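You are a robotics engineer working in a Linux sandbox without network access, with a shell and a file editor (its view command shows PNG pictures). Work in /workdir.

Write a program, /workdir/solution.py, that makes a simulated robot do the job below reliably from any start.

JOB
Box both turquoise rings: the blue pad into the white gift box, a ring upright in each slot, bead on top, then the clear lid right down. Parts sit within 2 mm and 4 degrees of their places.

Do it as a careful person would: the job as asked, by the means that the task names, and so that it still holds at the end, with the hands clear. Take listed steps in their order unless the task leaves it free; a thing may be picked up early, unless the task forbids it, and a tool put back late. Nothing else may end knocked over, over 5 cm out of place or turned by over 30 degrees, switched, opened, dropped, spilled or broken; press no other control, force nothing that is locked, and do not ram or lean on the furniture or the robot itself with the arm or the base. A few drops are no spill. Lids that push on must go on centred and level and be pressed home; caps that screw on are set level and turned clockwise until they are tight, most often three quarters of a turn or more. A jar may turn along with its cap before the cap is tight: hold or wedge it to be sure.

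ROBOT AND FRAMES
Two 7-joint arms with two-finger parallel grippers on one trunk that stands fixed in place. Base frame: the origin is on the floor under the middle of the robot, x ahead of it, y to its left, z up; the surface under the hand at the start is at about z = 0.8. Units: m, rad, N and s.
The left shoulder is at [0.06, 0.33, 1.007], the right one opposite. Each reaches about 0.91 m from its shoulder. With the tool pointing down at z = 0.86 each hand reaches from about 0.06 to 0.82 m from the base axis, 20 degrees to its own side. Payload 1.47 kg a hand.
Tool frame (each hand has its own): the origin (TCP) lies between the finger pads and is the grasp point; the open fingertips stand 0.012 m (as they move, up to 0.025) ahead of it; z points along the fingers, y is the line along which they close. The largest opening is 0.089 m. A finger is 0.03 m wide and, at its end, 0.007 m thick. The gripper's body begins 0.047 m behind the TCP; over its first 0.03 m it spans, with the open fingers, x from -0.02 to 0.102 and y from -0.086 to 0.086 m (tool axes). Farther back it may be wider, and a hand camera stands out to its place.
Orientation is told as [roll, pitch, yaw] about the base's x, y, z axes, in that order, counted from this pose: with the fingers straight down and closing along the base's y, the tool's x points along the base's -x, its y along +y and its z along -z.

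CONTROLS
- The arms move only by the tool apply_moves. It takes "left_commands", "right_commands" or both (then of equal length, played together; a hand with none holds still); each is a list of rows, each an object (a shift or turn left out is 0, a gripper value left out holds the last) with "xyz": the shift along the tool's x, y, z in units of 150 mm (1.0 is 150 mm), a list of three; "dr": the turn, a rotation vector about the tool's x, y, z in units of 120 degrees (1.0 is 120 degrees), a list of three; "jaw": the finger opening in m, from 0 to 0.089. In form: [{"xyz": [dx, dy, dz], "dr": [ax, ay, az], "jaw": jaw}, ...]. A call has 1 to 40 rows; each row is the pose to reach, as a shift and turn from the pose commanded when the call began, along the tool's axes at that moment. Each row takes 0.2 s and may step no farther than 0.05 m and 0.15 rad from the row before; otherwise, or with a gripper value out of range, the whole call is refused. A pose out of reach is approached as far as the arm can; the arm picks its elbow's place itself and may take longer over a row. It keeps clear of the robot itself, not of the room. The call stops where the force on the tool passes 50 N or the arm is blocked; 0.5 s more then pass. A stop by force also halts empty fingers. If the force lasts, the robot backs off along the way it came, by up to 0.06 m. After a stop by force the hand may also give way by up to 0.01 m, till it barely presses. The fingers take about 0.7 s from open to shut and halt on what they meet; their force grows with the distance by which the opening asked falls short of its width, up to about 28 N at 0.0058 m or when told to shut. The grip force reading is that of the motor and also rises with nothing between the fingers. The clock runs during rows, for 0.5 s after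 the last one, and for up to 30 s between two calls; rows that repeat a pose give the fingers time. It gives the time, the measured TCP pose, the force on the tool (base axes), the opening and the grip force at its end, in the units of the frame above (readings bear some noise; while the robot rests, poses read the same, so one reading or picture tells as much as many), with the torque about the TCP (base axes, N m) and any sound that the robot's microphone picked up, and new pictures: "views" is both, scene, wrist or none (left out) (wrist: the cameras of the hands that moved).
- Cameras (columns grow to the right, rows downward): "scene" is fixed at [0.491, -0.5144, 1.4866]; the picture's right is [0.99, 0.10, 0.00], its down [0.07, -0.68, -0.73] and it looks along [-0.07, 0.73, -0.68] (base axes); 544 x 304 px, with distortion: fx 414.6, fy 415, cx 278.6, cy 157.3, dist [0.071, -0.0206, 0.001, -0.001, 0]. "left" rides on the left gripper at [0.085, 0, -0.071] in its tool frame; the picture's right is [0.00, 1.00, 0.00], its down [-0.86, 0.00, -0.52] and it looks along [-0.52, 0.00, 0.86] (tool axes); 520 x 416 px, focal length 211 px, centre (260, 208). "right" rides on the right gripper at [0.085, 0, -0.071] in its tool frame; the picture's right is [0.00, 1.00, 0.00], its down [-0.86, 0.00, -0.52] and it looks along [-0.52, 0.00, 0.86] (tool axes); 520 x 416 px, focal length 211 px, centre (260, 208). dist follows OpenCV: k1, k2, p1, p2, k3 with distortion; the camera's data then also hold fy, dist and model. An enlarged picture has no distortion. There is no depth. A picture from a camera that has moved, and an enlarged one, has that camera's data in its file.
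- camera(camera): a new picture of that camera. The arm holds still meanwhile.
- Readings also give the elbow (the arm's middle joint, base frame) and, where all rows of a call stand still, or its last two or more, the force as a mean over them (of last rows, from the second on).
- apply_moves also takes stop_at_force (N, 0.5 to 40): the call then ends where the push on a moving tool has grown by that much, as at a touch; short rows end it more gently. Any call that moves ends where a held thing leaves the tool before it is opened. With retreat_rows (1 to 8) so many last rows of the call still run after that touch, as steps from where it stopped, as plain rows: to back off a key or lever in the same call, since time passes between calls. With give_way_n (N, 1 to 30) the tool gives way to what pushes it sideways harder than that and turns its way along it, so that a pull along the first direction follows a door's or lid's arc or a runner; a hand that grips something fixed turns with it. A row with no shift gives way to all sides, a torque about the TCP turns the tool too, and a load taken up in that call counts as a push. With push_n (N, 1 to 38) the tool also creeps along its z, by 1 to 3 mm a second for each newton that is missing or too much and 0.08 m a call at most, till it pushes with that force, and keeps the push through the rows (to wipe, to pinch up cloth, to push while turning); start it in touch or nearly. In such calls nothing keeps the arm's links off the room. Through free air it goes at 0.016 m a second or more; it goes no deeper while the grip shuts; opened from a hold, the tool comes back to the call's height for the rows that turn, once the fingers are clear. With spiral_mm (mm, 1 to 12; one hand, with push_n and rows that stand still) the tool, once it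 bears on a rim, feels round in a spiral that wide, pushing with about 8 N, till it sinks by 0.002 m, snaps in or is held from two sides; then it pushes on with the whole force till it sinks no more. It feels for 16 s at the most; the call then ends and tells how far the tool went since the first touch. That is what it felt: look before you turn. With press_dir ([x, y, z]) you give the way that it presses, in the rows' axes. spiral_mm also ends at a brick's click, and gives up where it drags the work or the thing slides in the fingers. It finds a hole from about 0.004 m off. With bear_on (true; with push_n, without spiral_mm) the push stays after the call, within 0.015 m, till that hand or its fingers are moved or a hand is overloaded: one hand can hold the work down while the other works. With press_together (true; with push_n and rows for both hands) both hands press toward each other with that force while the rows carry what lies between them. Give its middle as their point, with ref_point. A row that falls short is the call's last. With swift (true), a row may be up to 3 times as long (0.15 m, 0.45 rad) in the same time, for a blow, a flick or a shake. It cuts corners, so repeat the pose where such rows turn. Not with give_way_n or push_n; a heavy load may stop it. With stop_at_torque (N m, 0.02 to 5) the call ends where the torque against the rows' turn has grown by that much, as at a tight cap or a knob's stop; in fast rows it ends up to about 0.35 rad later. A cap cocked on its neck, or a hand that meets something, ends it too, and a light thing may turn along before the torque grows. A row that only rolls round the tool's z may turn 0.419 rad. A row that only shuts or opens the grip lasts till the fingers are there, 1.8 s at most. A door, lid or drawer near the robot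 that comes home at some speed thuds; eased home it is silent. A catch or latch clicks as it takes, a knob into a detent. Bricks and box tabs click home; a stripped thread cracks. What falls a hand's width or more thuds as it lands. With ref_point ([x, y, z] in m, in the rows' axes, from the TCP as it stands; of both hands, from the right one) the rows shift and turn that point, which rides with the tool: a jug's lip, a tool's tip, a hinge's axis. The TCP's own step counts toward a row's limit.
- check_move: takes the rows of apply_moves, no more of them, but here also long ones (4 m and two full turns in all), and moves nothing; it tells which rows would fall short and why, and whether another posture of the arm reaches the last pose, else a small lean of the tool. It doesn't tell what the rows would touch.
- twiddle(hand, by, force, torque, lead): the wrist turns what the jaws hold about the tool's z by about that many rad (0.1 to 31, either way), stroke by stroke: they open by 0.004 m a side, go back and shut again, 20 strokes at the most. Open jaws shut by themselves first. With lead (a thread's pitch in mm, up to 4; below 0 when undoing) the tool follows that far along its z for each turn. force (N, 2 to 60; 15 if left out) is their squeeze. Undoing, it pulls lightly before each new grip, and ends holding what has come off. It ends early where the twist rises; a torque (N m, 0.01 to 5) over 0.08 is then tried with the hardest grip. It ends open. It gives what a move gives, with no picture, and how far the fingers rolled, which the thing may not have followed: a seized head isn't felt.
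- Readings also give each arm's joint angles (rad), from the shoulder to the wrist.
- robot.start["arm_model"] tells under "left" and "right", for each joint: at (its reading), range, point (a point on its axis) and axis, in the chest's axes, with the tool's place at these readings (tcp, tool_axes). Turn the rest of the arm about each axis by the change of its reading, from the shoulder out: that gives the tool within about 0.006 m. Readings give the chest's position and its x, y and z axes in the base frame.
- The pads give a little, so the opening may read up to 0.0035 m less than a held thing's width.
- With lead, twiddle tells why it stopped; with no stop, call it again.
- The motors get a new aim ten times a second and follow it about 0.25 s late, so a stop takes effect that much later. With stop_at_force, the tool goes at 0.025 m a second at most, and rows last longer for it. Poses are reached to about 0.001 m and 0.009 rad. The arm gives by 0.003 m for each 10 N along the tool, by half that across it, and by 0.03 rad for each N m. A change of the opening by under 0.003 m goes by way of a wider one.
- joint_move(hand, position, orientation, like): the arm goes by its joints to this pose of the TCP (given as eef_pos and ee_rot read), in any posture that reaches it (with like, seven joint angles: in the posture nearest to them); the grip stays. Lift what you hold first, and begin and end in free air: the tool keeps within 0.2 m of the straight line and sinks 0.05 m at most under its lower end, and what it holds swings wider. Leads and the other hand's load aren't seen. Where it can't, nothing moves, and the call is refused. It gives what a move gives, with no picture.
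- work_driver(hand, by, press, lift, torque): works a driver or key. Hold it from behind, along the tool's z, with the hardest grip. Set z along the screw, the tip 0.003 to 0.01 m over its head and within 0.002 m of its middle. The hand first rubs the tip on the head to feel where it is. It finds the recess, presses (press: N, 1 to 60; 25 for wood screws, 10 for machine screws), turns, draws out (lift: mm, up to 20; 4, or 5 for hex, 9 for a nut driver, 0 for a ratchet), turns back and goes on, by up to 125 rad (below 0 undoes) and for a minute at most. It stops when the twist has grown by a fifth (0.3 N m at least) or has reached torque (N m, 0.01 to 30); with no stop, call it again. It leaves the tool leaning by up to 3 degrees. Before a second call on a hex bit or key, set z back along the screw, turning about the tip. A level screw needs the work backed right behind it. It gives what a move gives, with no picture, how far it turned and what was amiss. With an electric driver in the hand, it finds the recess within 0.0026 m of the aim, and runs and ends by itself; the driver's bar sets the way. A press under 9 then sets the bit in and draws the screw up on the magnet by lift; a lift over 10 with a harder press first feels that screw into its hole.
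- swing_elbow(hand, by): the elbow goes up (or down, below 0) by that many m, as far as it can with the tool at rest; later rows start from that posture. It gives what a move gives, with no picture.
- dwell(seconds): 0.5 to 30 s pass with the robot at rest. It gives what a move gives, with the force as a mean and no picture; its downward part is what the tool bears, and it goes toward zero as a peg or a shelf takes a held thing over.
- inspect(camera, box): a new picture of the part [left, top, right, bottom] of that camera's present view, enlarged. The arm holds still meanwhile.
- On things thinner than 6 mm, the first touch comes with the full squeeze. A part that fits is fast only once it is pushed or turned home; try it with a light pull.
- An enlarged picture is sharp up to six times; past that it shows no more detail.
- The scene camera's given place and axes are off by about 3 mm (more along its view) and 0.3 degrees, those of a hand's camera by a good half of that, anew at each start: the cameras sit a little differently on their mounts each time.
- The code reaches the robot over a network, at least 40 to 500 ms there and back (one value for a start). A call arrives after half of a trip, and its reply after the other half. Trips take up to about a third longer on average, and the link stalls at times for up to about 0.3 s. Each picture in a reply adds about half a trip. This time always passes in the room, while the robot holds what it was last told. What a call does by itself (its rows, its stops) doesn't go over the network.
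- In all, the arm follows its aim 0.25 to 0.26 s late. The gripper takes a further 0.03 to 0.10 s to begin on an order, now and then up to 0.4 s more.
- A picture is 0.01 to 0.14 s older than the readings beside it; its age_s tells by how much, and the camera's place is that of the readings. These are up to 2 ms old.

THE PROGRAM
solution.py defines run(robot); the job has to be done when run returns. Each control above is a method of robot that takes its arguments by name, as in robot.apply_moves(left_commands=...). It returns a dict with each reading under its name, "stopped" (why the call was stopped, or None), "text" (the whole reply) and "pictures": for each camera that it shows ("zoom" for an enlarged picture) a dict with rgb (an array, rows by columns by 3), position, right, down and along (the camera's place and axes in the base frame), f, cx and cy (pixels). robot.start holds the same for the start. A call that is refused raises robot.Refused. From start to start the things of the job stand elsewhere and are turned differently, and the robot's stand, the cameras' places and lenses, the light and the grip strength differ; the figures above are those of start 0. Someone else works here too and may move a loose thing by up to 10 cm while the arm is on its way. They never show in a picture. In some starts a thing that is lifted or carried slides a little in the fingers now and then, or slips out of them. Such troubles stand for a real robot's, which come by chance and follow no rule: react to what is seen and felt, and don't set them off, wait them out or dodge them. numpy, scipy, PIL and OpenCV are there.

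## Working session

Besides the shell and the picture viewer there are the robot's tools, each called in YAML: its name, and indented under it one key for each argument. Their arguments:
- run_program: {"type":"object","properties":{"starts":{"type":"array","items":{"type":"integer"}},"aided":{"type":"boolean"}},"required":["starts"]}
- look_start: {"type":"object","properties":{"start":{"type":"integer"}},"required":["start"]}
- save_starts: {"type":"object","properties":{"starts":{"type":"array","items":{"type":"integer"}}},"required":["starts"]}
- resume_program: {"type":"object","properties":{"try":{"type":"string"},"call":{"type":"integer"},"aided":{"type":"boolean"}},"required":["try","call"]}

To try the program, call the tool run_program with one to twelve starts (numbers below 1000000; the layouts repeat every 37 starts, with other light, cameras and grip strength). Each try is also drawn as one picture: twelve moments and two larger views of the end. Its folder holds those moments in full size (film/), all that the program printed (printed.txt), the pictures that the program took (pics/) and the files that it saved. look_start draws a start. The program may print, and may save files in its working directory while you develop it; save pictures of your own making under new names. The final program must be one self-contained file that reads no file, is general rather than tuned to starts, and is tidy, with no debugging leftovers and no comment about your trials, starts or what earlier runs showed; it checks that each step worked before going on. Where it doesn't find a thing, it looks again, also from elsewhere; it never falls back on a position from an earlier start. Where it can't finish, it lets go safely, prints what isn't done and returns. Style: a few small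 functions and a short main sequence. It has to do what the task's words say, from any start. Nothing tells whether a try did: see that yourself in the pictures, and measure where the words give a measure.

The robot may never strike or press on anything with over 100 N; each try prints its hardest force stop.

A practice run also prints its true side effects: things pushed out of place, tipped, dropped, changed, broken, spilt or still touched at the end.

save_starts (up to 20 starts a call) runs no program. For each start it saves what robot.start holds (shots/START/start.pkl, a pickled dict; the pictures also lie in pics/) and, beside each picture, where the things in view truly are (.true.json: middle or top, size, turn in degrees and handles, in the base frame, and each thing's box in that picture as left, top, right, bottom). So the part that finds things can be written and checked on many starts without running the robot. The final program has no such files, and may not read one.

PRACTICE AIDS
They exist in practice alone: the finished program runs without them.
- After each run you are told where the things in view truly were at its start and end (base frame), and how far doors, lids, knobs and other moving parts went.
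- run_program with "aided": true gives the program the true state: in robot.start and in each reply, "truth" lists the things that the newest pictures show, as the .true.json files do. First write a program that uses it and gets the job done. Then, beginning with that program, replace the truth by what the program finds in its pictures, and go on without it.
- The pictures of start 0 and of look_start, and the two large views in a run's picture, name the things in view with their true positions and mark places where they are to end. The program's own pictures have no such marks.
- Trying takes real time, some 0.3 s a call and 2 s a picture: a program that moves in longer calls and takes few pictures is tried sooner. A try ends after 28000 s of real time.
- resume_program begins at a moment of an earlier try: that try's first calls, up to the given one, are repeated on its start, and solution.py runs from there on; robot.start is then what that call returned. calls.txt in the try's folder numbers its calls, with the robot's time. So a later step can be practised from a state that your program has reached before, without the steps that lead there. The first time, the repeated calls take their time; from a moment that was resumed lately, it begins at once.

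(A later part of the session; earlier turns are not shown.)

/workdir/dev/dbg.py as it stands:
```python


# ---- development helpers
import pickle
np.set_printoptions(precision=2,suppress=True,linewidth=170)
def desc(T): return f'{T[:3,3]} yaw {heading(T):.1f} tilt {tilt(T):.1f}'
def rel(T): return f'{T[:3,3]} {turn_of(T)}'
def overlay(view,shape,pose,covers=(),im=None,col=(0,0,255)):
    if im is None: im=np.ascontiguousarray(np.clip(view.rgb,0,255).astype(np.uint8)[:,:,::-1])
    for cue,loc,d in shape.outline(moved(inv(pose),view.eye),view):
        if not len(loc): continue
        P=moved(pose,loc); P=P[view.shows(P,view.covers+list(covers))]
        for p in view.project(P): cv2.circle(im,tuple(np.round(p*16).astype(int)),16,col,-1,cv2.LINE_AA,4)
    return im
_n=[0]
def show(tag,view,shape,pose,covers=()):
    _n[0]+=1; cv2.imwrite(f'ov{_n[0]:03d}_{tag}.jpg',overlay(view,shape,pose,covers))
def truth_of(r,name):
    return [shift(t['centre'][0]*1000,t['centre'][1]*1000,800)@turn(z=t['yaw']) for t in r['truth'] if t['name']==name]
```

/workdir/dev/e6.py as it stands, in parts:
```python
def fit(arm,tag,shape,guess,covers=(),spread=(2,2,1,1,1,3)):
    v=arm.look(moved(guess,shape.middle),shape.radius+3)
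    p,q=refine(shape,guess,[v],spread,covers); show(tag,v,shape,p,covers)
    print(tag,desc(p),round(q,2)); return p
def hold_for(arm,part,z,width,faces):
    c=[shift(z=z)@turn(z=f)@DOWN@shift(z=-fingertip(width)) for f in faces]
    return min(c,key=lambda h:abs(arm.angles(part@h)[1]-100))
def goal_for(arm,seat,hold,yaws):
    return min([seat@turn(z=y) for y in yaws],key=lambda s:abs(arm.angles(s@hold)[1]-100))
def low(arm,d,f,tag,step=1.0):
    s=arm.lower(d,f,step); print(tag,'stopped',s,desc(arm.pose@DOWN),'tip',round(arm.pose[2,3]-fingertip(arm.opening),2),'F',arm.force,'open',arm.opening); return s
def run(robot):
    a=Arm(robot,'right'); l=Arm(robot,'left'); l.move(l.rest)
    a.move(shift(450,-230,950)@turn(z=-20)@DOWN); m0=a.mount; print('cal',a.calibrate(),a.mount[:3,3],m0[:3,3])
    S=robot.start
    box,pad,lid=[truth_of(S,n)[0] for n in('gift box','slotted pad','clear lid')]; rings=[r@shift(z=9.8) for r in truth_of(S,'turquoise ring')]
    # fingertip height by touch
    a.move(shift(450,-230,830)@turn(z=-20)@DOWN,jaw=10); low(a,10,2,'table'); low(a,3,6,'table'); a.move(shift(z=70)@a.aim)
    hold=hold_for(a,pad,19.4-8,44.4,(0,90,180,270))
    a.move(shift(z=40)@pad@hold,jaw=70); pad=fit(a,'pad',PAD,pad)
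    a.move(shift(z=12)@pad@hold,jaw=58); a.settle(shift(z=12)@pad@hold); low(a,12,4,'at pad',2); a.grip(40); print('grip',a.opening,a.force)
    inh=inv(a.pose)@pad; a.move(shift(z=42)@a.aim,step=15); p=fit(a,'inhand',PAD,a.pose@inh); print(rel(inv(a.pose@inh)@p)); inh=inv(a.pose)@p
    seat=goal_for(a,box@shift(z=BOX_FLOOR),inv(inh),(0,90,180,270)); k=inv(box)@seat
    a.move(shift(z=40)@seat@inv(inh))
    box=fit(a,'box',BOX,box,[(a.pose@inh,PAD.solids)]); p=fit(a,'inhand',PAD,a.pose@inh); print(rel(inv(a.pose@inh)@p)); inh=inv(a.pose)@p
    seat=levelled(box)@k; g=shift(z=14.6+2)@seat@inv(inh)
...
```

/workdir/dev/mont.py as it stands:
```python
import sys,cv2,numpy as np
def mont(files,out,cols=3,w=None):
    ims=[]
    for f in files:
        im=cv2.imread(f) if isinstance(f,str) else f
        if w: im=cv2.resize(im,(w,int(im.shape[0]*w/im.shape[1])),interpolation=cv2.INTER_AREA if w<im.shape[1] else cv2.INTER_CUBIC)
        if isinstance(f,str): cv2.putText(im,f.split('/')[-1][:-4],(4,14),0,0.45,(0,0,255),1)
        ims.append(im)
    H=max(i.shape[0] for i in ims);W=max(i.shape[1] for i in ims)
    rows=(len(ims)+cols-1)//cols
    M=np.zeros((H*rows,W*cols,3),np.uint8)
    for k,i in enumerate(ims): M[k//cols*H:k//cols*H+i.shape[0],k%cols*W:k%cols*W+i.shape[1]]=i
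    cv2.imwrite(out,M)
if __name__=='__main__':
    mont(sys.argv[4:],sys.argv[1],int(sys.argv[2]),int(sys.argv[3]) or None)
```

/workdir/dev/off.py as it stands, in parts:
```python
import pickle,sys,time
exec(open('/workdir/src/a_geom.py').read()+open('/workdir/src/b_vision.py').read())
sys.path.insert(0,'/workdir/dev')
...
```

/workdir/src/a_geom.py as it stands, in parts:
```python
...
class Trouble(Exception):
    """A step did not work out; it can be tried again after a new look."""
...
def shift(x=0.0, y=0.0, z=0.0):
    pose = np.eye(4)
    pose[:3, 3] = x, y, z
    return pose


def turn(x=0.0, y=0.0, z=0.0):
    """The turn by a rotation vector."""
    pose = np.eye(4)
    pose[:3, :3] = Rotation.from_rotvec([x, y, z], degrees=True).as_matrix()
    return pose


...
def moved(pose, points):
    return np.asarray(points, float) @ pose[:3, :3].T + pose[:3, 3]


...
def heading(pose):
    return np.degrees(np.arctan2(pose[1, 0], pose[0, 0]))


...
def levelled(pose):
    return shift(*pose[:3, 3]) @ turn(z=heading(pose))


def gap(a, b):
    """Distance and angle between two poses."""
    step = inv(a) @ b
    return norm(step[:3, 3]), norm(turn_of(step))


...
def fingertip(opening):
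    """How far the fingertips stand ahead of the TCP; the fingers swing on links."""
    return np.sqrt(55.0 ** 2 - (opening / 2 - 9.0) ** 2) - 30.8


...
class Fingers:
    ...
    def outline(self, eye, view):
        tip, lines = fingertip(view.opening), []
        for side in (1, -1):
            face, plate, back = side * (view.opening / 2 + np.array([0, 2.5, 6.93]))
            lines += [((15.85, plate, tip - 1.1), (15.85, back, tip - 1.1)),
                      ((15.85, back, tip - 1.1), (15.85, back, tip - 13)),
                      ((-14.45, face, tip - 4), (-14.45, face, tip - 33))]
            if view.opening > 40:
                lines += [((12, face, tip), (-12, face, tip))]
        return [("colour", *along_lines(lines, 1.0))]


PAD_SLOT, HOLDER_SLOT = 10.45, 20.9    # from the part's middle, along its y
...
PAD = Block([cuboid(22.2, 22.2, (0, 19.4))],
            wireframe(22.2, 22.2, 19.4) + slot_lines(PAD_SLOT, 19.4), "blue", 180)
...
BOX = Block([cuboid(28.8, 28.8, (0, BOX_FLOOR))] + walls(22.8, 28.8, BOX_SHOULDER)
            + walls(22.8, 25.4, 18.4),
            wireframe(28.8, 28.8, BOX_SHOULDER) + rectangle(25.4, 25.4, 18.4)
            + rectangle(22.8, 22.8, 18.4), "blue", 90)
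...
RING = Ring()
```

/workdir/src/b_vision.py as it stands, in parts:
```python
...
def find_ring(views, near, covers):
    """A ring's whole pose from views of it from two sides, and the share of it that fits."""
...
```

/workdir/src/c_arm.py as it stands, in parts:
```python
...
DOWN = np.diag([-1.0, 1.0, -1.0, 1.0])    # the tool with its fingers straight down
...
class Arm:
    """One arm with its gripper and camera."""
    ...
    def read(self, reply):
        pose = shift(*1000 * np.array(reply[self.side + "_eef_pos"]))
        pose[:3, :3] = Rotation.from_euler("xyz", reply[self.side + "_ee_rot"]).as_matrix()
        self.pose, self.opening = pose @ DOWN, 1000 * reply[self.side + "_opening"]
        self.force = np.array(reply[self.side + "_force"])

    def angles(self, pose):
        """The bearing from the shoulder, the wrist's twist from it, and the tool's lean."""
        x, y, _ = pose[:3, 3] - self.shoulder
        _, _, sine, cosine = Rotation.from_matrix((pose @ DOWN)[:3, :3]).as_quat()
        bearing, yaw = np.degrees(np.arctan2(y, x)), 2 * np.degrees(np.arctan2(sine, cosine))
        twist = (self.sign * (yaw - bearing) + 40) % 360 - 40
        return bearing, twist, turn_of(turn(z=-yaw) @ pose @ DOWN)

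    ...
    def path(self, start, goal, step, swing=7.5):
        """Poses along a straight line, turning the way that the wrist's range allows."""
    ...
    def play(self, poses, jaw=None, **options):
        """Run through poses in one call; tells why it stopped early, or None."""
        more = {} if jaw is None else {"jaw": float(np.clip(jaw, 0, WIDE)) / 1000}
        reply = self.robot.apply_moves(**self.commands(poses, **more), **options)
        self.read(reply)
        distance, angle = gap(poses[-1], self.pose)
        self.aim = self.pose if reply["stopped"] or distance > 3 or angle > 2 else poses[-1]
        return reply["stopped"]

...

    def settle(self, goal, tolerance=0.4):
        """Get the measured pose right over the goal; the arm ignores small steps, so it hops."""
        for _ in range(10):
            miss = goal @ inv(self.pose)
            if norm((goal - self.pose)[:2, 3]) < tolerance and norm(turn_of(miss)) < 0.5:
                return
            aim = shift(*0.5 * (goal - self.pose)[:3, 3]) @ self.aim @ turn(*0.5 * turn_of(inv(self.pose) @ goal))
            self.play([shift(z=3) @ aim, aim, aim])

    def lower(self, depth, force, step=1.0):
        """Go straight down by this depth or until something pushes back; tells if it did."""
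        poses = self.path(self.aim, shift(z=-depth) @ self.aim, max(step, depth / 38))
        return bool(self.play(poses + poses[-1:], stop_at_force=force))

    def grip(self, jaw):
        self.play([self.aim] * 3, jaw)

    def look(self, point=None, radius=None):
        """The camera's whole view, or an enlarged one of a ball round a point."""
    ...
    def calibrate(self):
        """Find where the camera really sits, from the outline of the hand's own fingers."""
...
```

run_program:
  starts: [3]
  aided: true

```text
start 3: the program crashed; ended at 69 s after 49 calls; force stops 0; side effects: none; picture: runs/009_start3/film.png
truly, at the start (base frame, m): gift box middle [0.567, -0.106, 0.809], turned 166.0 degrees; slotted pad middle [0.57, 0.019, 0.81], turned 88.0 degrees; turquoise ring middle [0.432, -0.249, 0.813], turned 167.0 degrees; turquoise ring middle [0.505, -0.146, 0.813], turned 138.0 degrees; clear lid middle [0.52, -0.257, 0.817], turned -95.0 degrees; ring holder middle [0.47, -0.067, 0.809], turned -90.0 degrees; drying cloth middle [0.551, 0.203, 0.801]; side nippers middle [0.476, -0.444, 0.806], turned 92.0 degrees; buffing block middle [0.796, -0.164, 0.824]; side nippers handle middle [0.514, -0.449, 0.806], turned to 25.0 degrees (shut 25.0, open 0.0)
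truly, at the end (base frame, m): gift box middle [0.565, -0.106, 0.809], turned 166.0 degrees; slotted pad middle [0.565, -0.106, 0.814], turned 76.0 degrees; turquoise ring middle [0.432, -0.249, 0.813], turned 167.0 degrees; turquoise ring middle [0.505, -0.146, 0.813], turned 138.0 degrees; clear lid middle [0.52, -0.257, 0.817], turned -95.0 degrees; ring holder middle [0.47, -0.067, 0.809], turned -90.0 degrees; buffing block middle [0.796, -0.164, 0.824]; wooden block middle [0.806, -0.174, 0.808], turned -86.0 degrees; drying cloth middle [0.551, 0.203, 0.801]; silver wire spool middle [0.811, -0.322, 0.828], turned -90.0 degrees; round-nose pliers middle [0.704, -0.424, 0.805], turned -32.0 degrees; brass wire spool middle [0.851, -0.318, 0.853], turned -90.0 degrees; silver wire spool middle [0.811, -0.372, 0.828], turned -90.0 degrees; round-nose pliers handle middle [0.674, -0.45, 0.806], turned to 18.3 degrees (shut 18.0, open 0.0); lamp cord middle [0.933, -0.242, 0.816]; brass wire spool middle [0.811, -0.422, 0.828], turned -90.0 degrees
truly, parts that move: side nippers handle turns from 25 (shut) to 0 (open) degrees: 25 at the start, 25 to 25 on the way, 25 at the end; round-nose pliers handle turns from 18 (shut) to 0 (open) degrees: 18.3 at the start, 18.3 to 18.3 on the way, 18.3 at the end; flat-nose pliers handle turns from 13 (shut) to 0 (open) degrees: 13.4 at the start, 13.4 to 13.4 on the way, 13.4 at the end
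69.9  19.6 834.4] yaw -92.5 tilt 0.2 tip 813.98 F [-0.1  0.3 -0.7] open 58.1
grip 44.6 [-0.5  0.7  0. ]
inhand [569.79  19.94 842.16] yaw 87.4 tilt 0.5 0.98
[-0.29 -0.07 -0.06] [0.13 0.25 0.05]
box [ 566.82 -105.47  800.28] yaw 165.8 tilt 0.2 0.95
inhand [ 564.79 -105.51  846.57] yaw 75.9 tilt 0.2 0.92
[-0.07 -0.02 -0.09] [0.02 0.05 0.02]
err [-0.25 -0.25 15.38] [-0.07  0.1  -0.01]
box [ 567.68 -105.75  800.18] yaw 165.6 tilt 1.5 0.87
insert stopped False [ 566.9 -105.   852. ] yaw -104.1 tilt 0.2 tip 829.43 F [-0.3 -0.5 -0.2] open 44.6
    [-0.02 -0.08 13.29] [-0.07  0.16  0.1 ]
insert stopped False [ 566.7 -105.   850.8] yaw -104.1 tilt 0.2 tip 828.23 F [-0.4  0.4  0. ] open 44.6
    [-0.07  0.12 12.09] [-0.07  0.16  0.1 ]
insert stopped False [ 566.8 -104.8  848.4] yaw -104.1 tilt 0.2 tip 825.83 F [-1.   0.5  0.3] open 44.6
    [0.15 0.07 9.69] [-0.07  0.16  0.1 ]
insert stopped False [ 567.3 -104.9  846.2] yaw -104.1 tilt 0.2 tip 823.63 F [-0.4 -0.3  0.1] open 44.6
    [ 0.18 -0.44  7.49] [-0.07  0.16  0.1 ]
insert stopped False [ 566.6 -105.4  844.9] yaw -104.1 tilt 0.2 tip 822.33 F [ 0.3 -0.2  0.8] open 44.6
    [-0.48  0.12  6.19] [-0.07  0.16  0.1 ]
insert stopped False [ 566.2 -106.1  842.6] yaw -104.1 tilt 0.2 tip 820.03 F [0.3 0.  0.9] open 44.6
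    [-1.26  0.4   3.88] [0.04 0.16 0.11]
padin [ 566.91 -106.21  804.72] yaw 75.7 tilt 0.5 0.99
box [ 567.1  -106.6   798.87] yaw 166.0 tilt 1.2 0.73
[ 0.25 -0.45  5.85] [  0.92   0.22 -90.31]
press stopped True [ 566.6 -104.6  848.8] yaw -104.2 tilt 0.1 tip 824.87 F [ 0.6 -0.4  0.3] open 7.1000000000000005
press stopped True [ 566.  -105.3  848.9] yaw -104.2 tilt 0.1 tip 824.97 F [ 0.6 -0.9  0.4] open 7.1000000000000005
press stopped False [ 567.1 -104.6  848.9] yaw -104.2 tilt 0.3 tip 824.97 F [0.  0.  4.5] open 7.1000000000000005
Traceback (most recent call last):
  File "solution.py", line 624, in run
    low(a,12,2,'press'); low(a,4,4,'press'); low(a,4,8,'press'); a.move(shift(z=30)@a.aim,jaw=70)
                                                                 ~~~~~~^^^^^^^^^^^^^^^^^^^^^^^^^^
  File "solution.py", line 526, in move
    raise Trouble(f"the {self.side} hand did not get where it was sent ({stopped})")
<run_path>.Trouble: the right hand did not get where it was sent (None)
```

```bash
cd /workdir && head -12 runs/009_start3/printed.txt; tail -12 runs/009_start3/calls.txt | cut -c1-400; ls runs/009_start3 runs/009_start3/pics; python3 dev/mont.py view/a.png 4 390 runs/009_start3/ov*.jpg runs/009_start3/pics/*9_zoom.png
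```

```text
cal 1.0 [ 86.06   3.25 -67.99] [ 85.   -0.6 -71.5]
table stopped True [ 450.  -229.7  825.1] yaw -19.8 tilt 0.2 tip 801.04 F [0.4 0.5 0.3] open 10.1
table stopped True [ 450.  -229.5  825.1] yaw -19.8 tilt 0.2 tip 801.04 F [ 0.2 -0.4  1.3] open 10.1
pad [569.88  19.46 800.21] yaw 87.4 tilt 0.1 1.0
at pad stopped False [569.9  19.6 834.4] yaw -92.5 tilt 0.2 tip 813.98 F [-0.1  0.3 -0.7] open 58.1
grip 44.6 [-0.5  0.7  0. ]
inhand [569.79  19.94 842.16] yaw 87.4 tilt 0.5 0.98
[-0.29 -0.07 -0.06] [0.13 0.25 0.05]
box [ 566.82 -105.47  800.28] yaw 165.8 tilt 0.2 0.95
inhand [ 564.79 -105.51  846.57] yaw 75.9 tilt 0.2 0.92
[-0.07 -0.02 -0.09] [0.02 0.05 0.02]
err [-0.25 -0.25 15.38] [-0.07  0.1  -0.01]
38 54.0 s apply_moves
39 54.3 s inspect
40 55.9 s apply_moves
41 57.8 s apply_moves
42 57.9 s inspect
43 58.3 s inspect
44 60.1 s apply_moves
45 61.4 s apply_moves
46 64.0 s apply_moves
47 65.5 s apply_moves
48 67.4 s apply_moves
49 68.7 s apply_moves
runs/009_start3:
calls.txt
film
film.png
ov001_pad.jpg
ov002_inhand.jpg
ov003_box.jpg
ov004_inhand.jpg
ov005_box.jpg
ov006_padin.jpg
ov007_box.jpg
pics
printed.txt
solution.py

runs/009_start3/pics:
000_left.json
000_left.png
000_right.json
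000_right.png
000_scene.json
000_scene.png
005_zoom.json
005_zoom.png
007_zoom.json
007_zoom.png
015_zoom.json
015_zoom.png
031_zoom.json
031_zoom.png
034_zoom.json
034_zoom.png
035_zoom.json
035_zoom.png
039_zoom.json
039_zoom.png
048_zoom.json
048_zoom.png
052_zoom.json
052_zoom.png
053_zoom.json
053_zoom.png
```

View /workdir/view/a.png

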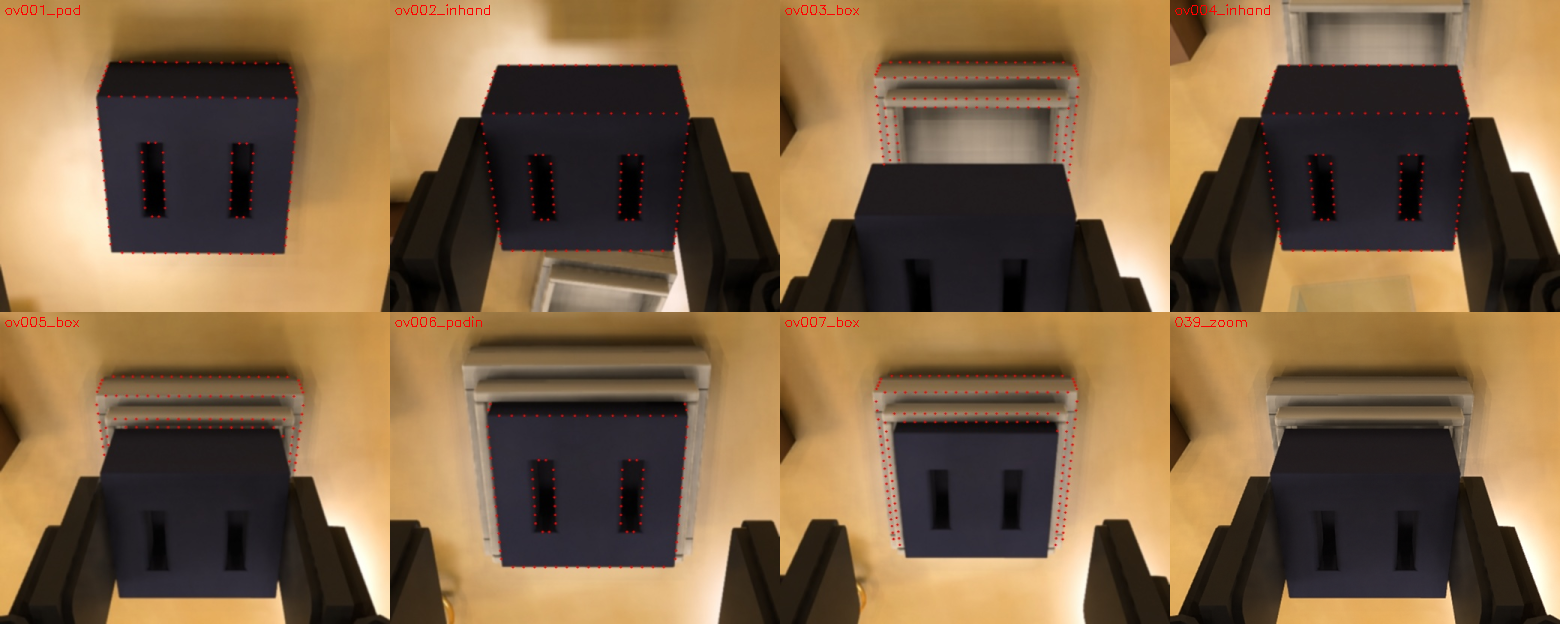

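```bash
cd /workdir && python3 - <<'E'
import re
s=open('src/a_geom.py').read()
s=s.replace("** 2) - 30.8","** 2) - 29.9").replace("tip, lines = fingertip(view.opening), []","tip, lines = fingertip(view.opening) - 0.9, []")
open('src/a_geom.py','w').write(s)
s=open('src/c_arm.py').read()
a=s.index("        distance, angle = gap(poses[-1], self.pose)"); b=s.index("    def settle")
s=s[:a]+'''        self.aim = self.pose if reply["stopped"] else poses[-1]
        return reply["stopped"]

    def move(self, goal, jaw=None, step=35.0):
        """Go to a pose through free air."""
        for _ in range(3):
            poses = self.path(self.aim, goal, step) + [goal] * 2
            for first in range(0, len(poses), 20):
                if self.play(poses[first:first + 20], jaw):
                    raise Trouble(f"the {self.side} hand was stopped on its way")
            distance, angle = gap(goal, self.pose)
            if distance < 2.5 and angle < 1.5:
                return
            self.aim = self.pose
        raise Trouble(f"the {self.side} hand did not get where it was sent")

'''+s[b:]
open('src/c_arm.py','w').write(s)
s=open('dev/e6.py').read()
s=s.replace("    v=arm.look(moved(guess,shape.middle),shape.radius+3)\n","    v=arm.look(moved(guess,shape.middle),shape.radius+3)\n    if shape is BOX: spread=(2,2,.1,.1,.1,3); guess=shift(*guess[:2,3],800.3)@turn(z=heading(guess))\n")
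s=s.replace("; low(a,4,4,'press'); low(a,4,8,'press')","").replace("low(a,10,2,'table'); low(a,3,6,'table'); ","")
open('dev/e6.py','w').write(s)
E
cat src/a_geom.py src/b_vision.py src/c_arm.py dev/dbg.py dev/e6.py > solution.py; python3 -c "import solution"
```

```text
(no output)
```

run_program:
  starts: [3]
  aided: true

```text
start 3: the program ran to its end; ended at 217 s after 155 calls; force stops 0; side effects: none; picture: runs/010_start3/film.png
truly, at the start (base frame, m): gift box middle [0.567, -0.106, 0.809], turned 166.0 degrees; slotted pad middle [0.57, 0.019, 0.81], turned 88.0 degrees; turquoise ring middle [0.432, -0.249, 0.813], turned 167.0 degrees; turquoise ring middle [0.505, -0.146, 0.813], turned 138.0 degrees; clear lid middle [0.52, -0.257, 0.817], turned -95.0 degrees; ring holder middle [0.47, -0.067, 0.809], turned -90.0 degrees; drying cloth middle [0.551, 0.203, 0.801]; side nippers middle [0.476, -0.444, 0.806], turned 92.0 degrees; buffing block middle [0.796, -0.164, 0.824]; side nippers handle middle [0.514, -0.449, 0.806], turned to 25.0 degrees (shut 25.0, open 0.0)
truly, at the end (base frame, m): gift box middle [0.569, -0.106, 0.809], turned 166.0 degrees; slotted pad middle [0.569, -0.106, 0.814], turned 75.0 degrees; turquoise ring middle [0.559, -0.104, 0.826], turned 75.0 degrees; turquoise ring middle [0.579, -0.109, 0.826], turned 75.0 degrees; clear lid middle [0.569, -0.106, 0.829], turned -104.0 degrees; side nippers middle [0.476, -0.444, 0.806], turned 92.0 degrees; side nippers handle middle [0.514, -0.449, 0.806], turned to 25.0 degrees (shut 25.0, open 0.0); drying cloth middle [0.551, 0.203, 0.801]; ring holder middle [0.47, -0.067, 0.809], turned -90.0 degrees; round-nose pliers handle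 middle [0.674, -0.45, 0.806], turned to 18.3 degrees (shut 18.0, open 0.0); round-nose pliers middle [0.704, -0.424, 0.805], turned -32.0 degrees
truly, parts that move: side nippers handle turns from 25 (shut) to 0 (open) degrees: 25 at the start, 25 to 25 on the way, 25 at the end; round-nose pliers handle turns from 18 (shut) to 0 (open) degrees: 18.3 at the start, 18.3 to 18.3 on the way, 18.3 at the end; flat-nose pliers handle turns from 13 (shut) to 0 (open) degrees: 13.4 at the start, 13.4 to 13.4 on the way, 13.4 at the end
.3  0.7  1. ] open 11.299999999999999
    [-0.16  0.58  2.67] [-0.   -0.24 -0.13]
insert stopped False [ 576.9 -109.7  857.7] yaw -104.7 tilt 0.3 tip 832.7 F [ 0.  -0.6 -0.1] open 11.299999999999999
    [-0.07  0.61  1.57] [-0.   -0.24 -0.01]
insert stopped True [ 577.2 -110.2  856.3] yaw -104.8 tilt 0.3 tip 831.3 F [0.4 0.7 0.6] open 11.299999999999999
    [-0.48  0.19  0.17] [-0.   -0.24 -0.13]
insert stopped True [ 578.1 -109.9  856.1] yaw -104.7 tilt 0.3 tip 831.1 F [ 0.  -0.2  0.2] open 11.299999999999999
    [ 0.04 -0.6  -0.03] [-0.   -0.24 -0.01]
seated [-0.37 -0.69  0.4 ] [-0.48 -0.36  0.67] 0.898989898989899
lid [ 519.73 -256.97  800.13] yaw -95.7 tilt 0.4 0.98
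at lid stopped False [ 519.5 -256.   839.8] yaw -95.6 tilt 0.4 tip 821.76 F [ 0.3 -0.8 -0.2] open 71.9
grip 58.2 [ 0.7  0.2 -1.3]
inhand [ 520.   -256.62  845.4 ] yaw -95.6 tilt 0.5 0.94
[-0.41 -0.37 -0.03] [-0.08 -0.08  0.02]
box [ 567.4  -106.04  800.3 ] yaw 165.5 tilt 0.0 0.86
inhand [ 565.68 -105.36  845.03] yaw -104.4 tilt 0.4 0.96
[0.   0.05 0.04] [0.09 0.03 0.03]
err [ 0.31 -0.07  9.49] [-0.09  0.11 -0.1 ]
insert stopped False [ 567.6 -105.   860. ] yaw -104.5 tilt 0.4 tip 838.7 F [-0.3  0.1 -0.7] open 58.2
    [-0.93  0.    8.09] [ 0.02  0.11 -0.1 ]
insert stopped False [ 568.2 -106.2  857.3] yaw -104.5 tilt 0.3 tip 836.0 F [-0.3  0.3 -1.2] open 58.2
    [0.16 0.8  5.39] [-0.09  0.   -0.1 ]
insert stopped False [ 568.3 -106.2  856.4] yaw -104.5 tilt 0.4 tip 835.1 F [ 0.  -0.6  0.6] open 58.2
    [0.06 0.9  4.49] [-0.09  0.11 -0.1 ]
insert stopped False [ 568.6 -105.2  855.5] yaw -104.5 tilt 0.4 tip 834.2 F [0.4 0.1 0.1] open 58.2
    [-0.99  1.02  3.59] [ 0.02  0.11 -0.1 ]
insert stopped False [ 568.3 -106.2  853.9] yaw -104.5 tilt 0.4 tip 832.6 F [ 0.5 -0.4 -0.1] open 58.2
    [0.06 0.9  1.99] [-0.09  0.11 -0.1 ]
insert stopped False [ 568.8 -105.8  852.1] yaw -104.5 tilt 0.3 tip 830.8 F [ 0.5 -0.6  0.3] open 58.2
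    [-0.38  1.28  0.19] [-0.09  0.   -0.1 ]
insert stopped False [ 568.8 -105.8  851.9] yaw -104.5 tilt 0.3 tip 830.6 F [0.6 0.1 2.9] open 58.2
    [-0.3   1.28 -0.01] [-0.09 -0.11 -0.1 ]
insert stopped True [ 568.8 -105.9  851.7] yaw -104.5 tilt 0.2 tip 830.4 F [ 0.  -0.5  1.3] open 58.2
    [-0.24  1.39 -0.21] [ 0.02 -0.06 -0.1 ]
insert stopped False [ 569.1 -106.   851.7] yaw -104.5 tilt 0.3 tip 830.4 F [-2.8 -0.1  7.1] open 58.2
    [-0.3   1.7  -0.21] [ 0.02  0.06 -0.1 ]
lidon [ 567.29 -105.37  812.51] yaw -104.8 tilt 0.4 0.59
[-0.62 -0.28  0.41] [-0.4  -0.15 -0.33]
```

```bash
cd /workdir && cut -c1-130 runs/010_start3/printed.txt | sed -n 20,80p; python3 dev/mont.py view/a.png 5 312 $(ls runs/010_start3/ov*.jpg | tail -15)
```

```text
insert stopped False [ 567.6 -104.9  847.2] yaw -104.5 tilt 0.3 tip 823.71 F [-0.4  0.4 -0.5] open 44.4
    [ 0.05 -0.54  7.58] [ 0.02  0.03 -0.26]
insert stopped False [ 566.8 -106.2  844.8] yaw -104.5 tilt 0.3 tip 821.31 F [ 0.   0.1 -0.6] open 44.4
    [-1.41 -0.09  5.18] [ 0.02  0.03 -0.26]
padin [ 567.43 -106.43  804.1 ] yaw 75.2 tilt 0.5 0.98
box [ 567.23 -106.19  800.29] yaw 165.4 tilt 0.0 0.82
[-0.25  0.18  3.81] [ -0.27  -0.47 -90.19]
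press stopped True [ 568.6 -104.1  848.7] yaw -104.5 tilt 0.3 tip 823.87 F [0.5 0.8 0.8] open 7.1000000000000005
padin [ 567.52 -106.6   804.37] yaw 75.1 tilt 0.3 1.0
box [ 567.36 -106.34  800.31] yaw 165.5 tilt 0.0 0.84
[-0.22  0.22  4.06] [ -0.17  -0.36 -90.36]
ring [ 431.46 -248.91  809.91] yaw 166.5 tilt 0.5 0.8757062146892656
at ring stopped False [ 431.7 -251.   843.4] yaw -13.5 tilt 0.5 tip 818.34 F [0.3 0.6 0.7] open 22.4
grip 11.0 [-0.7  0.5 -0.5]
inhand [ 430.14 -246.72  854.19] yaw 166.1 tilt 3.2 0.82
[-0.09  0.93 -0.02] [-3.1  -0.61 -0.56]
padin [ 567.25 -106.64  803.73] yaw 75.1 tilt 0.2 0.99
err [ 0.04  0.07 13.69] [-0.15 -0.06 -0.07]
insert stopped False [ 555.3 -103.6  867.4] yaw -105.1 tilt 0.2 tip 842.41 F [-0.5 -0.2  0.2] open 11.0
    [ 0.22 -0.07 11.89] [-0.15  0.05 -0.07]
insert stopped False [ 554.3 -103.   864.1] yaw -105.1 tilt 0.2 tip 839.11 F [-0.3  0.3  0.2] open 11.0
    [0.54 1.05 8.59] [-0.15  0.05 -0.07]
insert stopped False [ 555.3 -103.1  862.1] yaw -105.1 tilt 0.2 tip 837.11 F [-0.1 -0.1 -0.5] open 11.0
    [0.71 0.06 6.59] [-0.15  0.05 -0.07]
insert stopped False [ 555.4 -103.3  859.6] yaw -105.1 tilt 0.2 tip 834.61 F [-0.5  0.7  0.1] open 11.0
    [ 0.54 -0.09  4.09] [-0.15  0.05 -0.07]
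insert stopped False [ 554.5 -104.1  858.8] yaw -105.1 tilt 0.3 tip 833.81 F [0.4 0.4 0.1] open 11.0
    [-0.4   0.57  3.29] [-0.15 -0.06 -0.07]
insert stopped False [ 555.5 -103.9  856.6] yaw -105.1 tilt 0.2 tip 831.61 F [-0.6 -0.6  0.3] open 11.0
    [-0.02 -0.34  1.09] [-0.15  0.05 -0.07]
insert stopped True [ 555.6 -103.8  856.5] yaw -105.1 tilt 0.2 tip 831.51 F [-0.6  0.5  0. ] open 11.0
    [ 0.11 -0.41  0.99] [-0.15  0.05 -0.07]
insert stopped False [ 556.  -103.7  856.1] yaw -105.1 tilt 0.2 tip 831.11 F [ 0.9 -1.7  4. ] open 11.0
    [ 0.37 -0.84  0.6 ] [-0.27 -0.06 -0.07]
seated [-0.33 -0.44  0.23] [-0.74 -0.07  0.11] 0.93
ring [ 504.73 -145.95  809.79] yaw 137.0 tilt 0.2 0.8920454545454546
at ring stopped False [ 505.4 -145.9  843.7] yaw -43.1 tilt 0.3 tip 818.63 F [-0.4  0.3 -0.2] open 21.5
grip 11.299999999999999 [-0.1  0.3 -1.1]
inhand [ 503.71 -145.1   852.69] yaw 135.9 tilt 1.3 0.89
[-0.11 -0.37 -0.19] [ 0.58 -1.01 -1.03]
padin [ 567.02 -106.62  804.02] yaw 75.4 tilt 0.3 0.89
err [ 0.24 -0.55 12.67] [-0.   -0.24 -0.13]
insert stopped False [ 577.2 -109.1  866.4] yaw -104.7 tilt 0.3 tip 841.4 F [-0.3  0.4  0.3] open 11.299999999999999
    [ 0.59  0.47 10.27] [-0.   -0.24 -0.01]
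insert stopped False [ 578.2 -109.4  863.7] yaw -104.7 tilt 0.3 tip 838.7 F [ 0.3  0.6 -0.1] open 11.299999999999999
    [ 0.55 -0.57  7.57] [-0.   -0.24 -0.01]
insert stopped False [ 577.  -108.7  862.3] yaw -104.7 tilt 0.3 tip 837.3 F [0.  0.5 0.1] open 11.299999999999999
    [0.92 0.76 6.17] [-0.   -0.24 -0.01]
insert stopped False [ 577.1 -108.9  860.1] yaw -104.8 tilt 0.3 tip 835.1 F [-0.7 -0.6 -1. ] open 11.299999999999999
    [0.76 0.62 3.97] [-0.   -0.24 -0.13]
insert stopped False [ 576.9 -109.8  858.8] yaw -104.8 tilt 0.3 tip 833.8 F [-0.3  0.7  1. ] open 11.299999999999999
    [-0.16  0.58  2.67] [-0.   -0.24 -0.13]
insert stopped False [ 576.9 -109.7  857.7] yaw -104.7 tilt 0.3 tip 832.7 F [ 0.  -0.6 -0.1] open 11.299999999999999
    [-0.07  0.61  1.57] [-0.   -0.24 -0.01]
insert stopped True [ 577.2 -110.2  856.3] yaw -104.8 tilt 0.3 tip 831.3 F [0.4 0.7 0.6] open 11.299999999999999
    [-0.48  0.19  0.17] [-0.   -0.24 -0.13]
insert stopped True [ 578.1 -109.9  856.1] yaw -104.7 tilt 0.3 tip 831.1 F [ 0.  -0.2  0.2] open 11.299999999999999
    [ 0.04 -0.6  -0.03] [-0.   -0.24 -0.01]
seated [-0.37 -0.69  0.4 ] [-0.48 -0.36  0.67] 0.898989898989899
lid [ 519.73 -256.97  800.13] yaw -95.7 tilt 0.4 0.98
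at lid stopped False [ 519.5 -256.   839.8] yaw -95.6 tilt 0.4 tip 821.76 F [ 0.3 -0.8 -0.2] open 71.9
```

View /workdir/view/a.png

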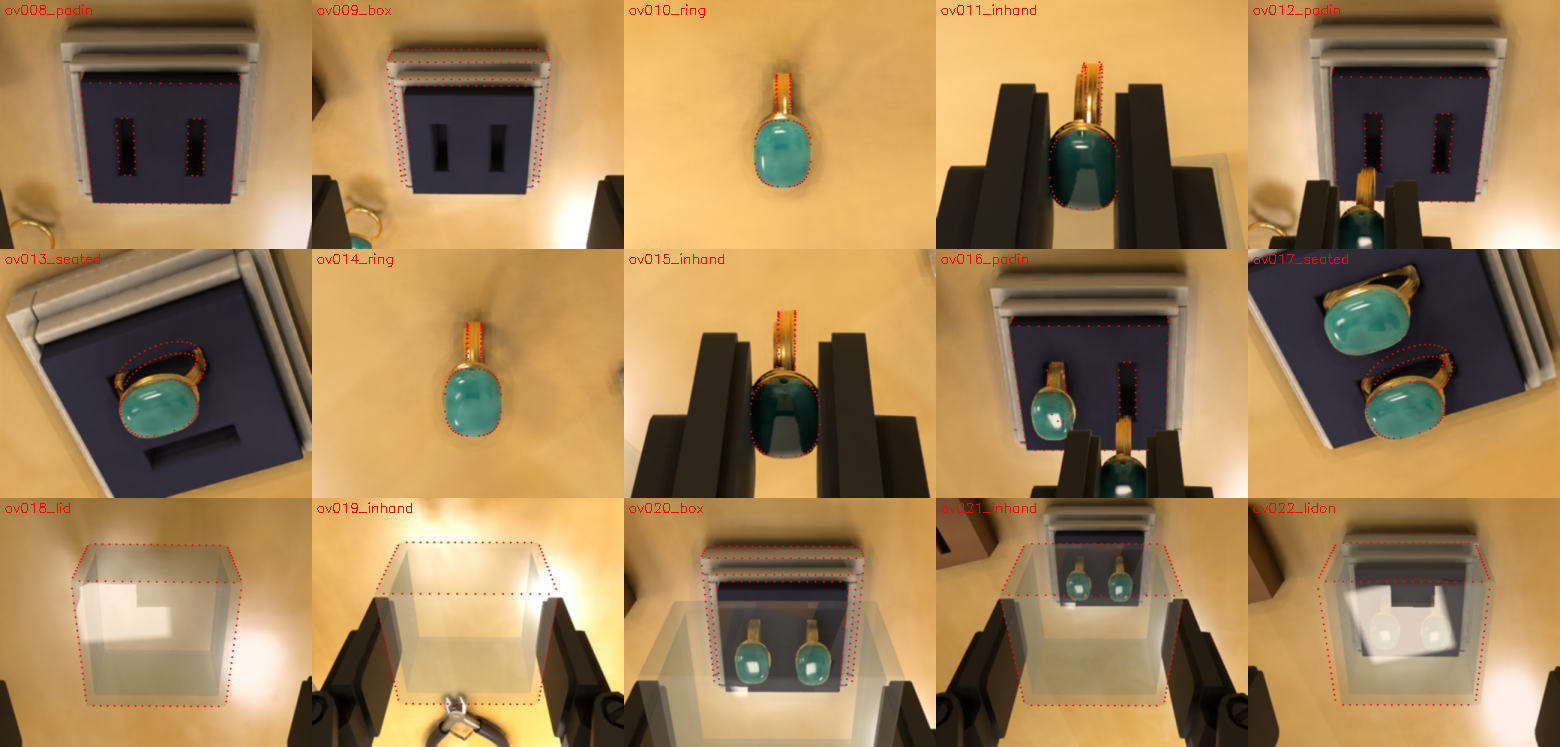

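View /workdir/runs/010_start3/film.png

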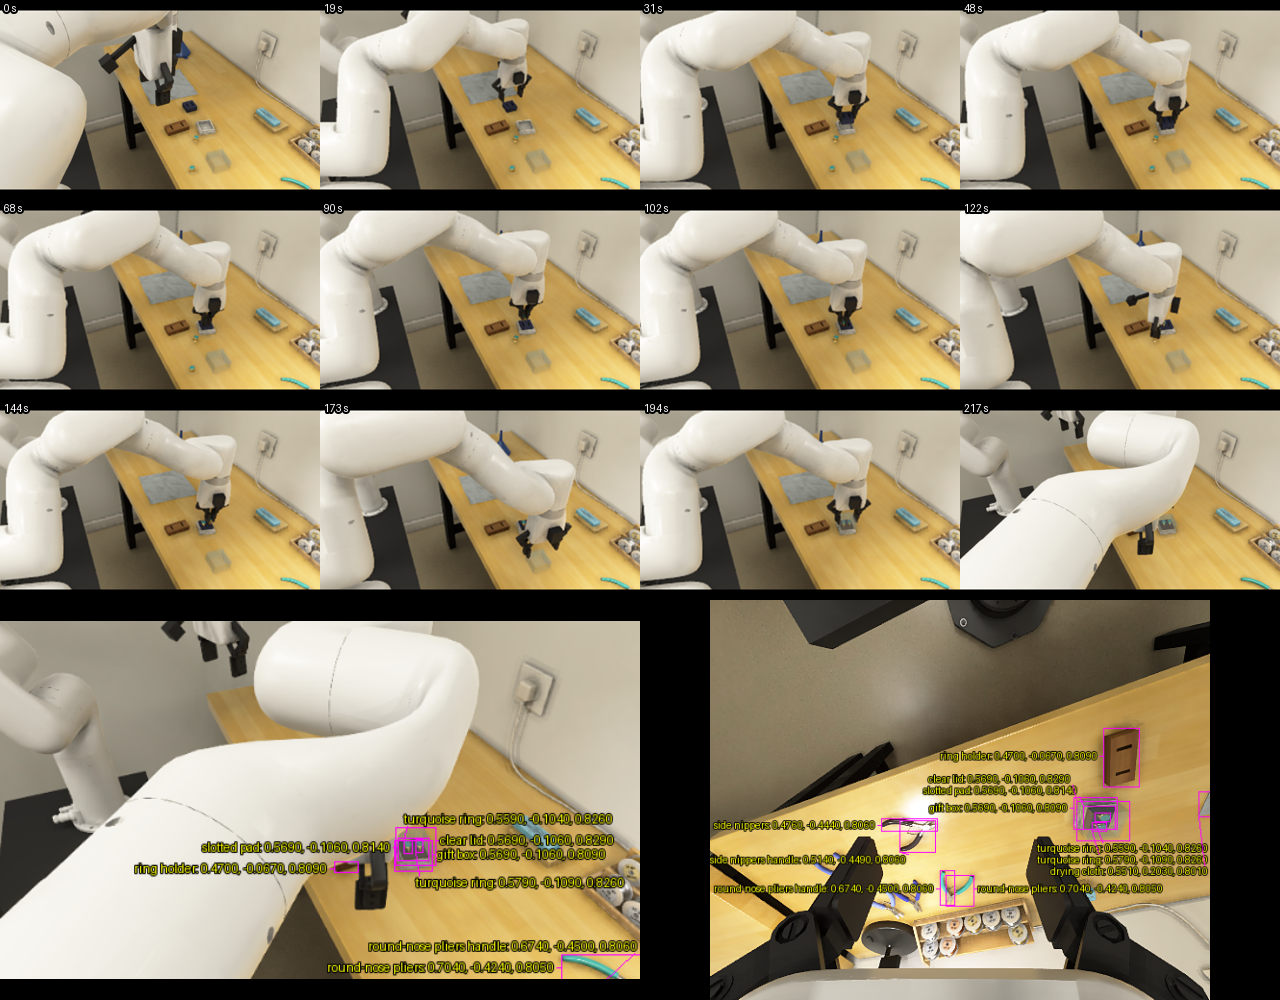

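```bash
cd /workdir && python3 - <<'E'
s=open('dev/e6.py').read()
s=s[:s.index('def run(robot)')]
s+='''
def two(a,seat,covers,tag):
    a.grip(60); vs=[a.look(moved(seat,RING.middle),18)]
    g=a.aim; a.move(a.aim@turn(z=-80 if a.angles(a.aim)[1]>100 else 80)); vs.append(a.look(moved(seat,RING.middle),18))
    p,q=find_ring(vs,moved(seat,RING.bead),covers)
    if (inv(seat)@p)[0,0]<0: p=p@turn(z=180)
    print(tag,rel(inv(seat)@p),round(q,2)); show(tag,vs[1],RING,p,covers);show(tag,vs[0],RING,p,covers); return p
def run(robot):
    a=Arm(robot,'right'); l=Arm(robot,'left'); l.move(l.rest)
    a.move(shift(450,-230,950)@turn(z=-20)@DOWN); a.calibrate()
    S=robot.start
    box,pad,lid=[truth_of(S,n)[0] for n in('gift box','slotted pad','clear lid')]; rings=[r@shift(z=9.8) for r in truth_of(S,'turquoise ring')]
    ring=rings[1]; hold=hold_for(a,ring,12.8-5,11,(0,180))
    a.move(shift(z=35)@ring@hold); ring=two(a,ring,[],'ring')
    for k,(tx,ty) in enumerate(((0,0),(3,0),(-6,0),(0,5),(0,-9),(0,14),(0,25),(9,0),(0,0))):
        hold=hold_for(a,ring,12.8-5,11,(0,180))
        g=shift(z=10)@ring@hold; a.move(shift(z=20)@g); a.move(g,jaw=22); a.lower(10,3,2); a.settle(ring@hold); a.grip(7)
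        inh=inv(a.pose)@ring; a.move(shift(z=45 if k==0 else 25)@a.aim,step=15); p=fit(a,'inhand',RING,a.pose@inh,(),(1,1,1,3,3,3)); print(rel(inv(a.pose@inh)@p)); inh=inv(a.pose)@p
        seat=goal_for(a,pad@shift(y=PAD_SLOT,z=19.4-11+9.8),inv(inh),(0,180)); kk=inv(pad)@seat
        a.move(shift(z=30)@seat@inv(inh)); pad=fit(a,'pad',PAD,pad); seat=levelled(pad)@kk
        s2=seat@shift(z=-4)@turn(tx,ty,0)@shift(z=4)
        g=shift(z=13)@s2@inv(inh); a.move(g,step=10); a.settle(g); a.lower(9,3,1.5); a.settle(shift(z=4)@s2@inv(inh)); s=a.lower(7,2)
        print('released at',(tx,ty),s,rel(inv(seat)@a.pose@inh))
        a.grip(16); a.move(shift(z=35)@a.aim,step=10); a.move(shift(z=35)@seat@inv(inh))
        pad=fit(a,'pad',PAD,pad); seat=levelled(pad)@kk
        ring=two(a,seat,[(pad,PAD.solids)],'seated')
    a.move(a.rest)
'''
open('dev/e7.py','w').write(s)
E
cat src/a_geom.py src/b_vision.py src/c_arm.py dev/dbg.py dev/e7.py > solution.py; python3 -c "import solution"
```

```text
(no output)
```

run_program:
  starts: [3]
  aided: true

```text
start 3: the program crashed; ended at 279 s after 186 calls; force stops 0; side effects: none; picture: runs/011_start3/film.png
truly, at the start (base frame, m): gift box middle [0.567, -0.106, 0.809], turned 166.0 degrees; slotted pad middle [0.57, 0.019, 0.81], turned 88.0 degrees; turquoise ring middle [0.432, -0.249, 0.813], turned 167.0 degrees; turquoise ring middle [0.505, -0.146, 0.813], turned 138.0 degrees; clear lid middle [0.52, -0.257, 0.817], turned -95.0 degrees; ring holder middle [0.47, -0.067, 0.809], turned -90.0 degrees; drying cloth middle [0.551, 0.203, 0.801]; side nippers middle [0.476, -0.444, 0.806], turned 92.0 degrees; buffing block middle [0.796, -0.164, 0.824]; side nippers handle middle [0.514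, -0.449, 0.806], turned to 25.0 degrees (shut 25.0, open 0.0)
truly, at the end (base frame, m): gift box middle [0.567, -0.106, 0.809], turned 166.0 degrees; slotted pad middle [0.568, 0.019, 0.81], turned 86.0 degrees; turquoise ring middle [0.432, -0.249, 0.813], turned 167.0 degrees; turquoise ring middle [0.558, 0.022, 0.821], turned 88.0 degrees; clear lid middle [0.52, -0.257, 0.817], turned -95.0 degrees; ring holder middle [0.47, -0.067, 0.809], turned -90.0 degrees; drying cloth middle [0.551, 0.203, 0.801]; buffing block middle [0.796, -0.164, 0.824]; wooden block middle [0.806, -0.174, 0.808], turned -86.0 degrees; lamp plug middle [0.938, 0.07, 0.973], turned -90.0 degrees; silver wire spool middle [0.811, -0.322, 0.828], turned -90.0 degrees
truly, parts that move: side nippers handle turns from 25 (shut) to 0 (open) degrees: 25 at the start, 25 to 25 on the way, 25 at the end; round-nose pliers handle turns from 18 (shut) to 0 (open) degrees: 18.3 at the start, 18.3 to 18.3 on the way, 18.3 at the end
0.46 -1.53] 0.97
inhand [ 505.26 -146.77  854.26] yaw 136.6 tilt 1.7 0.79
[-0.04  0.24 -0.13] [-1.26 -0.25  0.17]
pad [569.63  19.25 800.06] yaw 87.5 tilt 0.1 0.99
released at (0, 0) True [-0.4   0.75  0.29] [-0.21  0.1   0.2 ]
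pad [569.11  19.22 800.1 ] yaw 88.6 tilt 0.1 0.96
seated [-0.54 -0.8   0.16] [-3.11  1.28 -1.35] 0.95
inhand [559.28  19.92 842.45] yaw 88.7 tilt 1.7 0.93
[0.13 0.28 0.02] [ 1.62 -0.08  1.57]
pad [569.21  18.97 800.01] yaw 88.6 tilt 0.1 1.0
released at (3, 0) True [-0.13 -0.04  0.33] [3.36 0.07 0.06]
pad [568.39  18.97 800.05] yaw 88.0 tilt 0.2 0.97
seated [-0.13 -0.54 -0.04] [-3.84  0.91 -2.37] 0.96
inhand [558.37  18.3  843.52] yaw 87.7 tilt 1.9 0.93
[0.06 0.62 0.05] [ 2.12 -0.05  2.13]
pad [568.52  18.83 800.09] yaw 87.9 tilt 0.2 0.99
released at (-6, 0) True [-0.35  0.07  0.14] [-5.86  0.06 -0.2 ]
pad [568.62  18.66 800.09] yaw 87.9 tilt 0.2 0.87
seated [-0.41 -0.87 -0.32] [-3.03  1.34 -1.45] 0.96
inhand [557.99  19.48 842.47] yaw 88.4 tilt 1.9 0.94
[-0.05  0.33  0.21] [2.88 0.57 2.  ]
pad [568.56  18.62 800.23] yaw 87.8 tilt 0.3 0.99
released at (0, 5) True [ 0.28  0.79 -0.46] [0.19 5.12 0.08]
pad [567.06  19.51 799.93] yaw 87.3 tilt 0.3 0.97
seated [-0.66 -0.82  0.01] [-3.62  1.08 -1.11] 0.97
inhand [557.48  18.61 844.21] yaw 87.7 tilt 1.8 0.95
[-0.12  0.21  0.19] [2.26 0.06 1.63]
pad [567.41  19.31 800.11] yaw 87.4 tilt 0.3 0.99
released at (0, -9) True [-0.88 -0.15  0.19] [-0.02 -8.96  0.33]
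pad [567.11  18.74 800.24] yaw 86.7 tilt 0.2 0.98
seated [-0.25 -0.01  0.48] [ -0.4  -10.4   -0.47] 0.95
inhand [556.75  20.08 842.24] yaw 86.7 tilt 10.6 0.9
[ 0.08 -0.37 -0.1 ] [ 1.05 -0.23  0.43]
pad [567.41  18.48 800.35] yaw 86.6 tilt 0.2 0.98
released at (0, 14) True [ 0.36 -1.04  0.21] [-0.15 14.01 -0.12]
pad [567.76  18.79 800.12] yaw 86.0 tilt 0.2 0.92
seated [ 0.49 -0.85  0.64] [-0.31 51.51  2.85] 0.87
Traceback (most recent call last):
  File "solution.py", line 620, in run
    g=shift(z=10)@ring@hold; a.move(shift(z=20)@g); a.move(g,jaw=22); a.lower(10,3,2); a.settle(ring@hold); a.grip(7)
                             ~~~~~~^^^^^^^^^^^^^^^
  File "solution.py", line 529, in move
    raise Trouble(f"the {self.side} hand did not get where it was sent")
<run_path>.Trouble: the right hand did not get where it was sent
```

```bash
cd /workdir && head -2 runs/011_start3/printed.txt; python3 dev/mont.py view/a.png 4 390 $(ls runs/011_start3/ov*seated.jpg) ; grep -o '"name": "turquoise ring"[^}]*' runs/011_start3/film/*.json 2>/dev/null | tail -3; ls runs/011_start3/film
```

```text
ring [ 0.18  0.26 -0.11] [-0.33 -0.46 -1.53] 0.97
inhand [ 505.26 -146.77  854.26] yaw 136.6 tilt 1.7 0.79
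00_0s.png
01_18s.png
02_35s.png
03_52s.png
04_71s.png
05_89s.png
06_117s.png
07_139s.png
08_170s.png
09_202s.png
10_240s.png
11_279s.png
```

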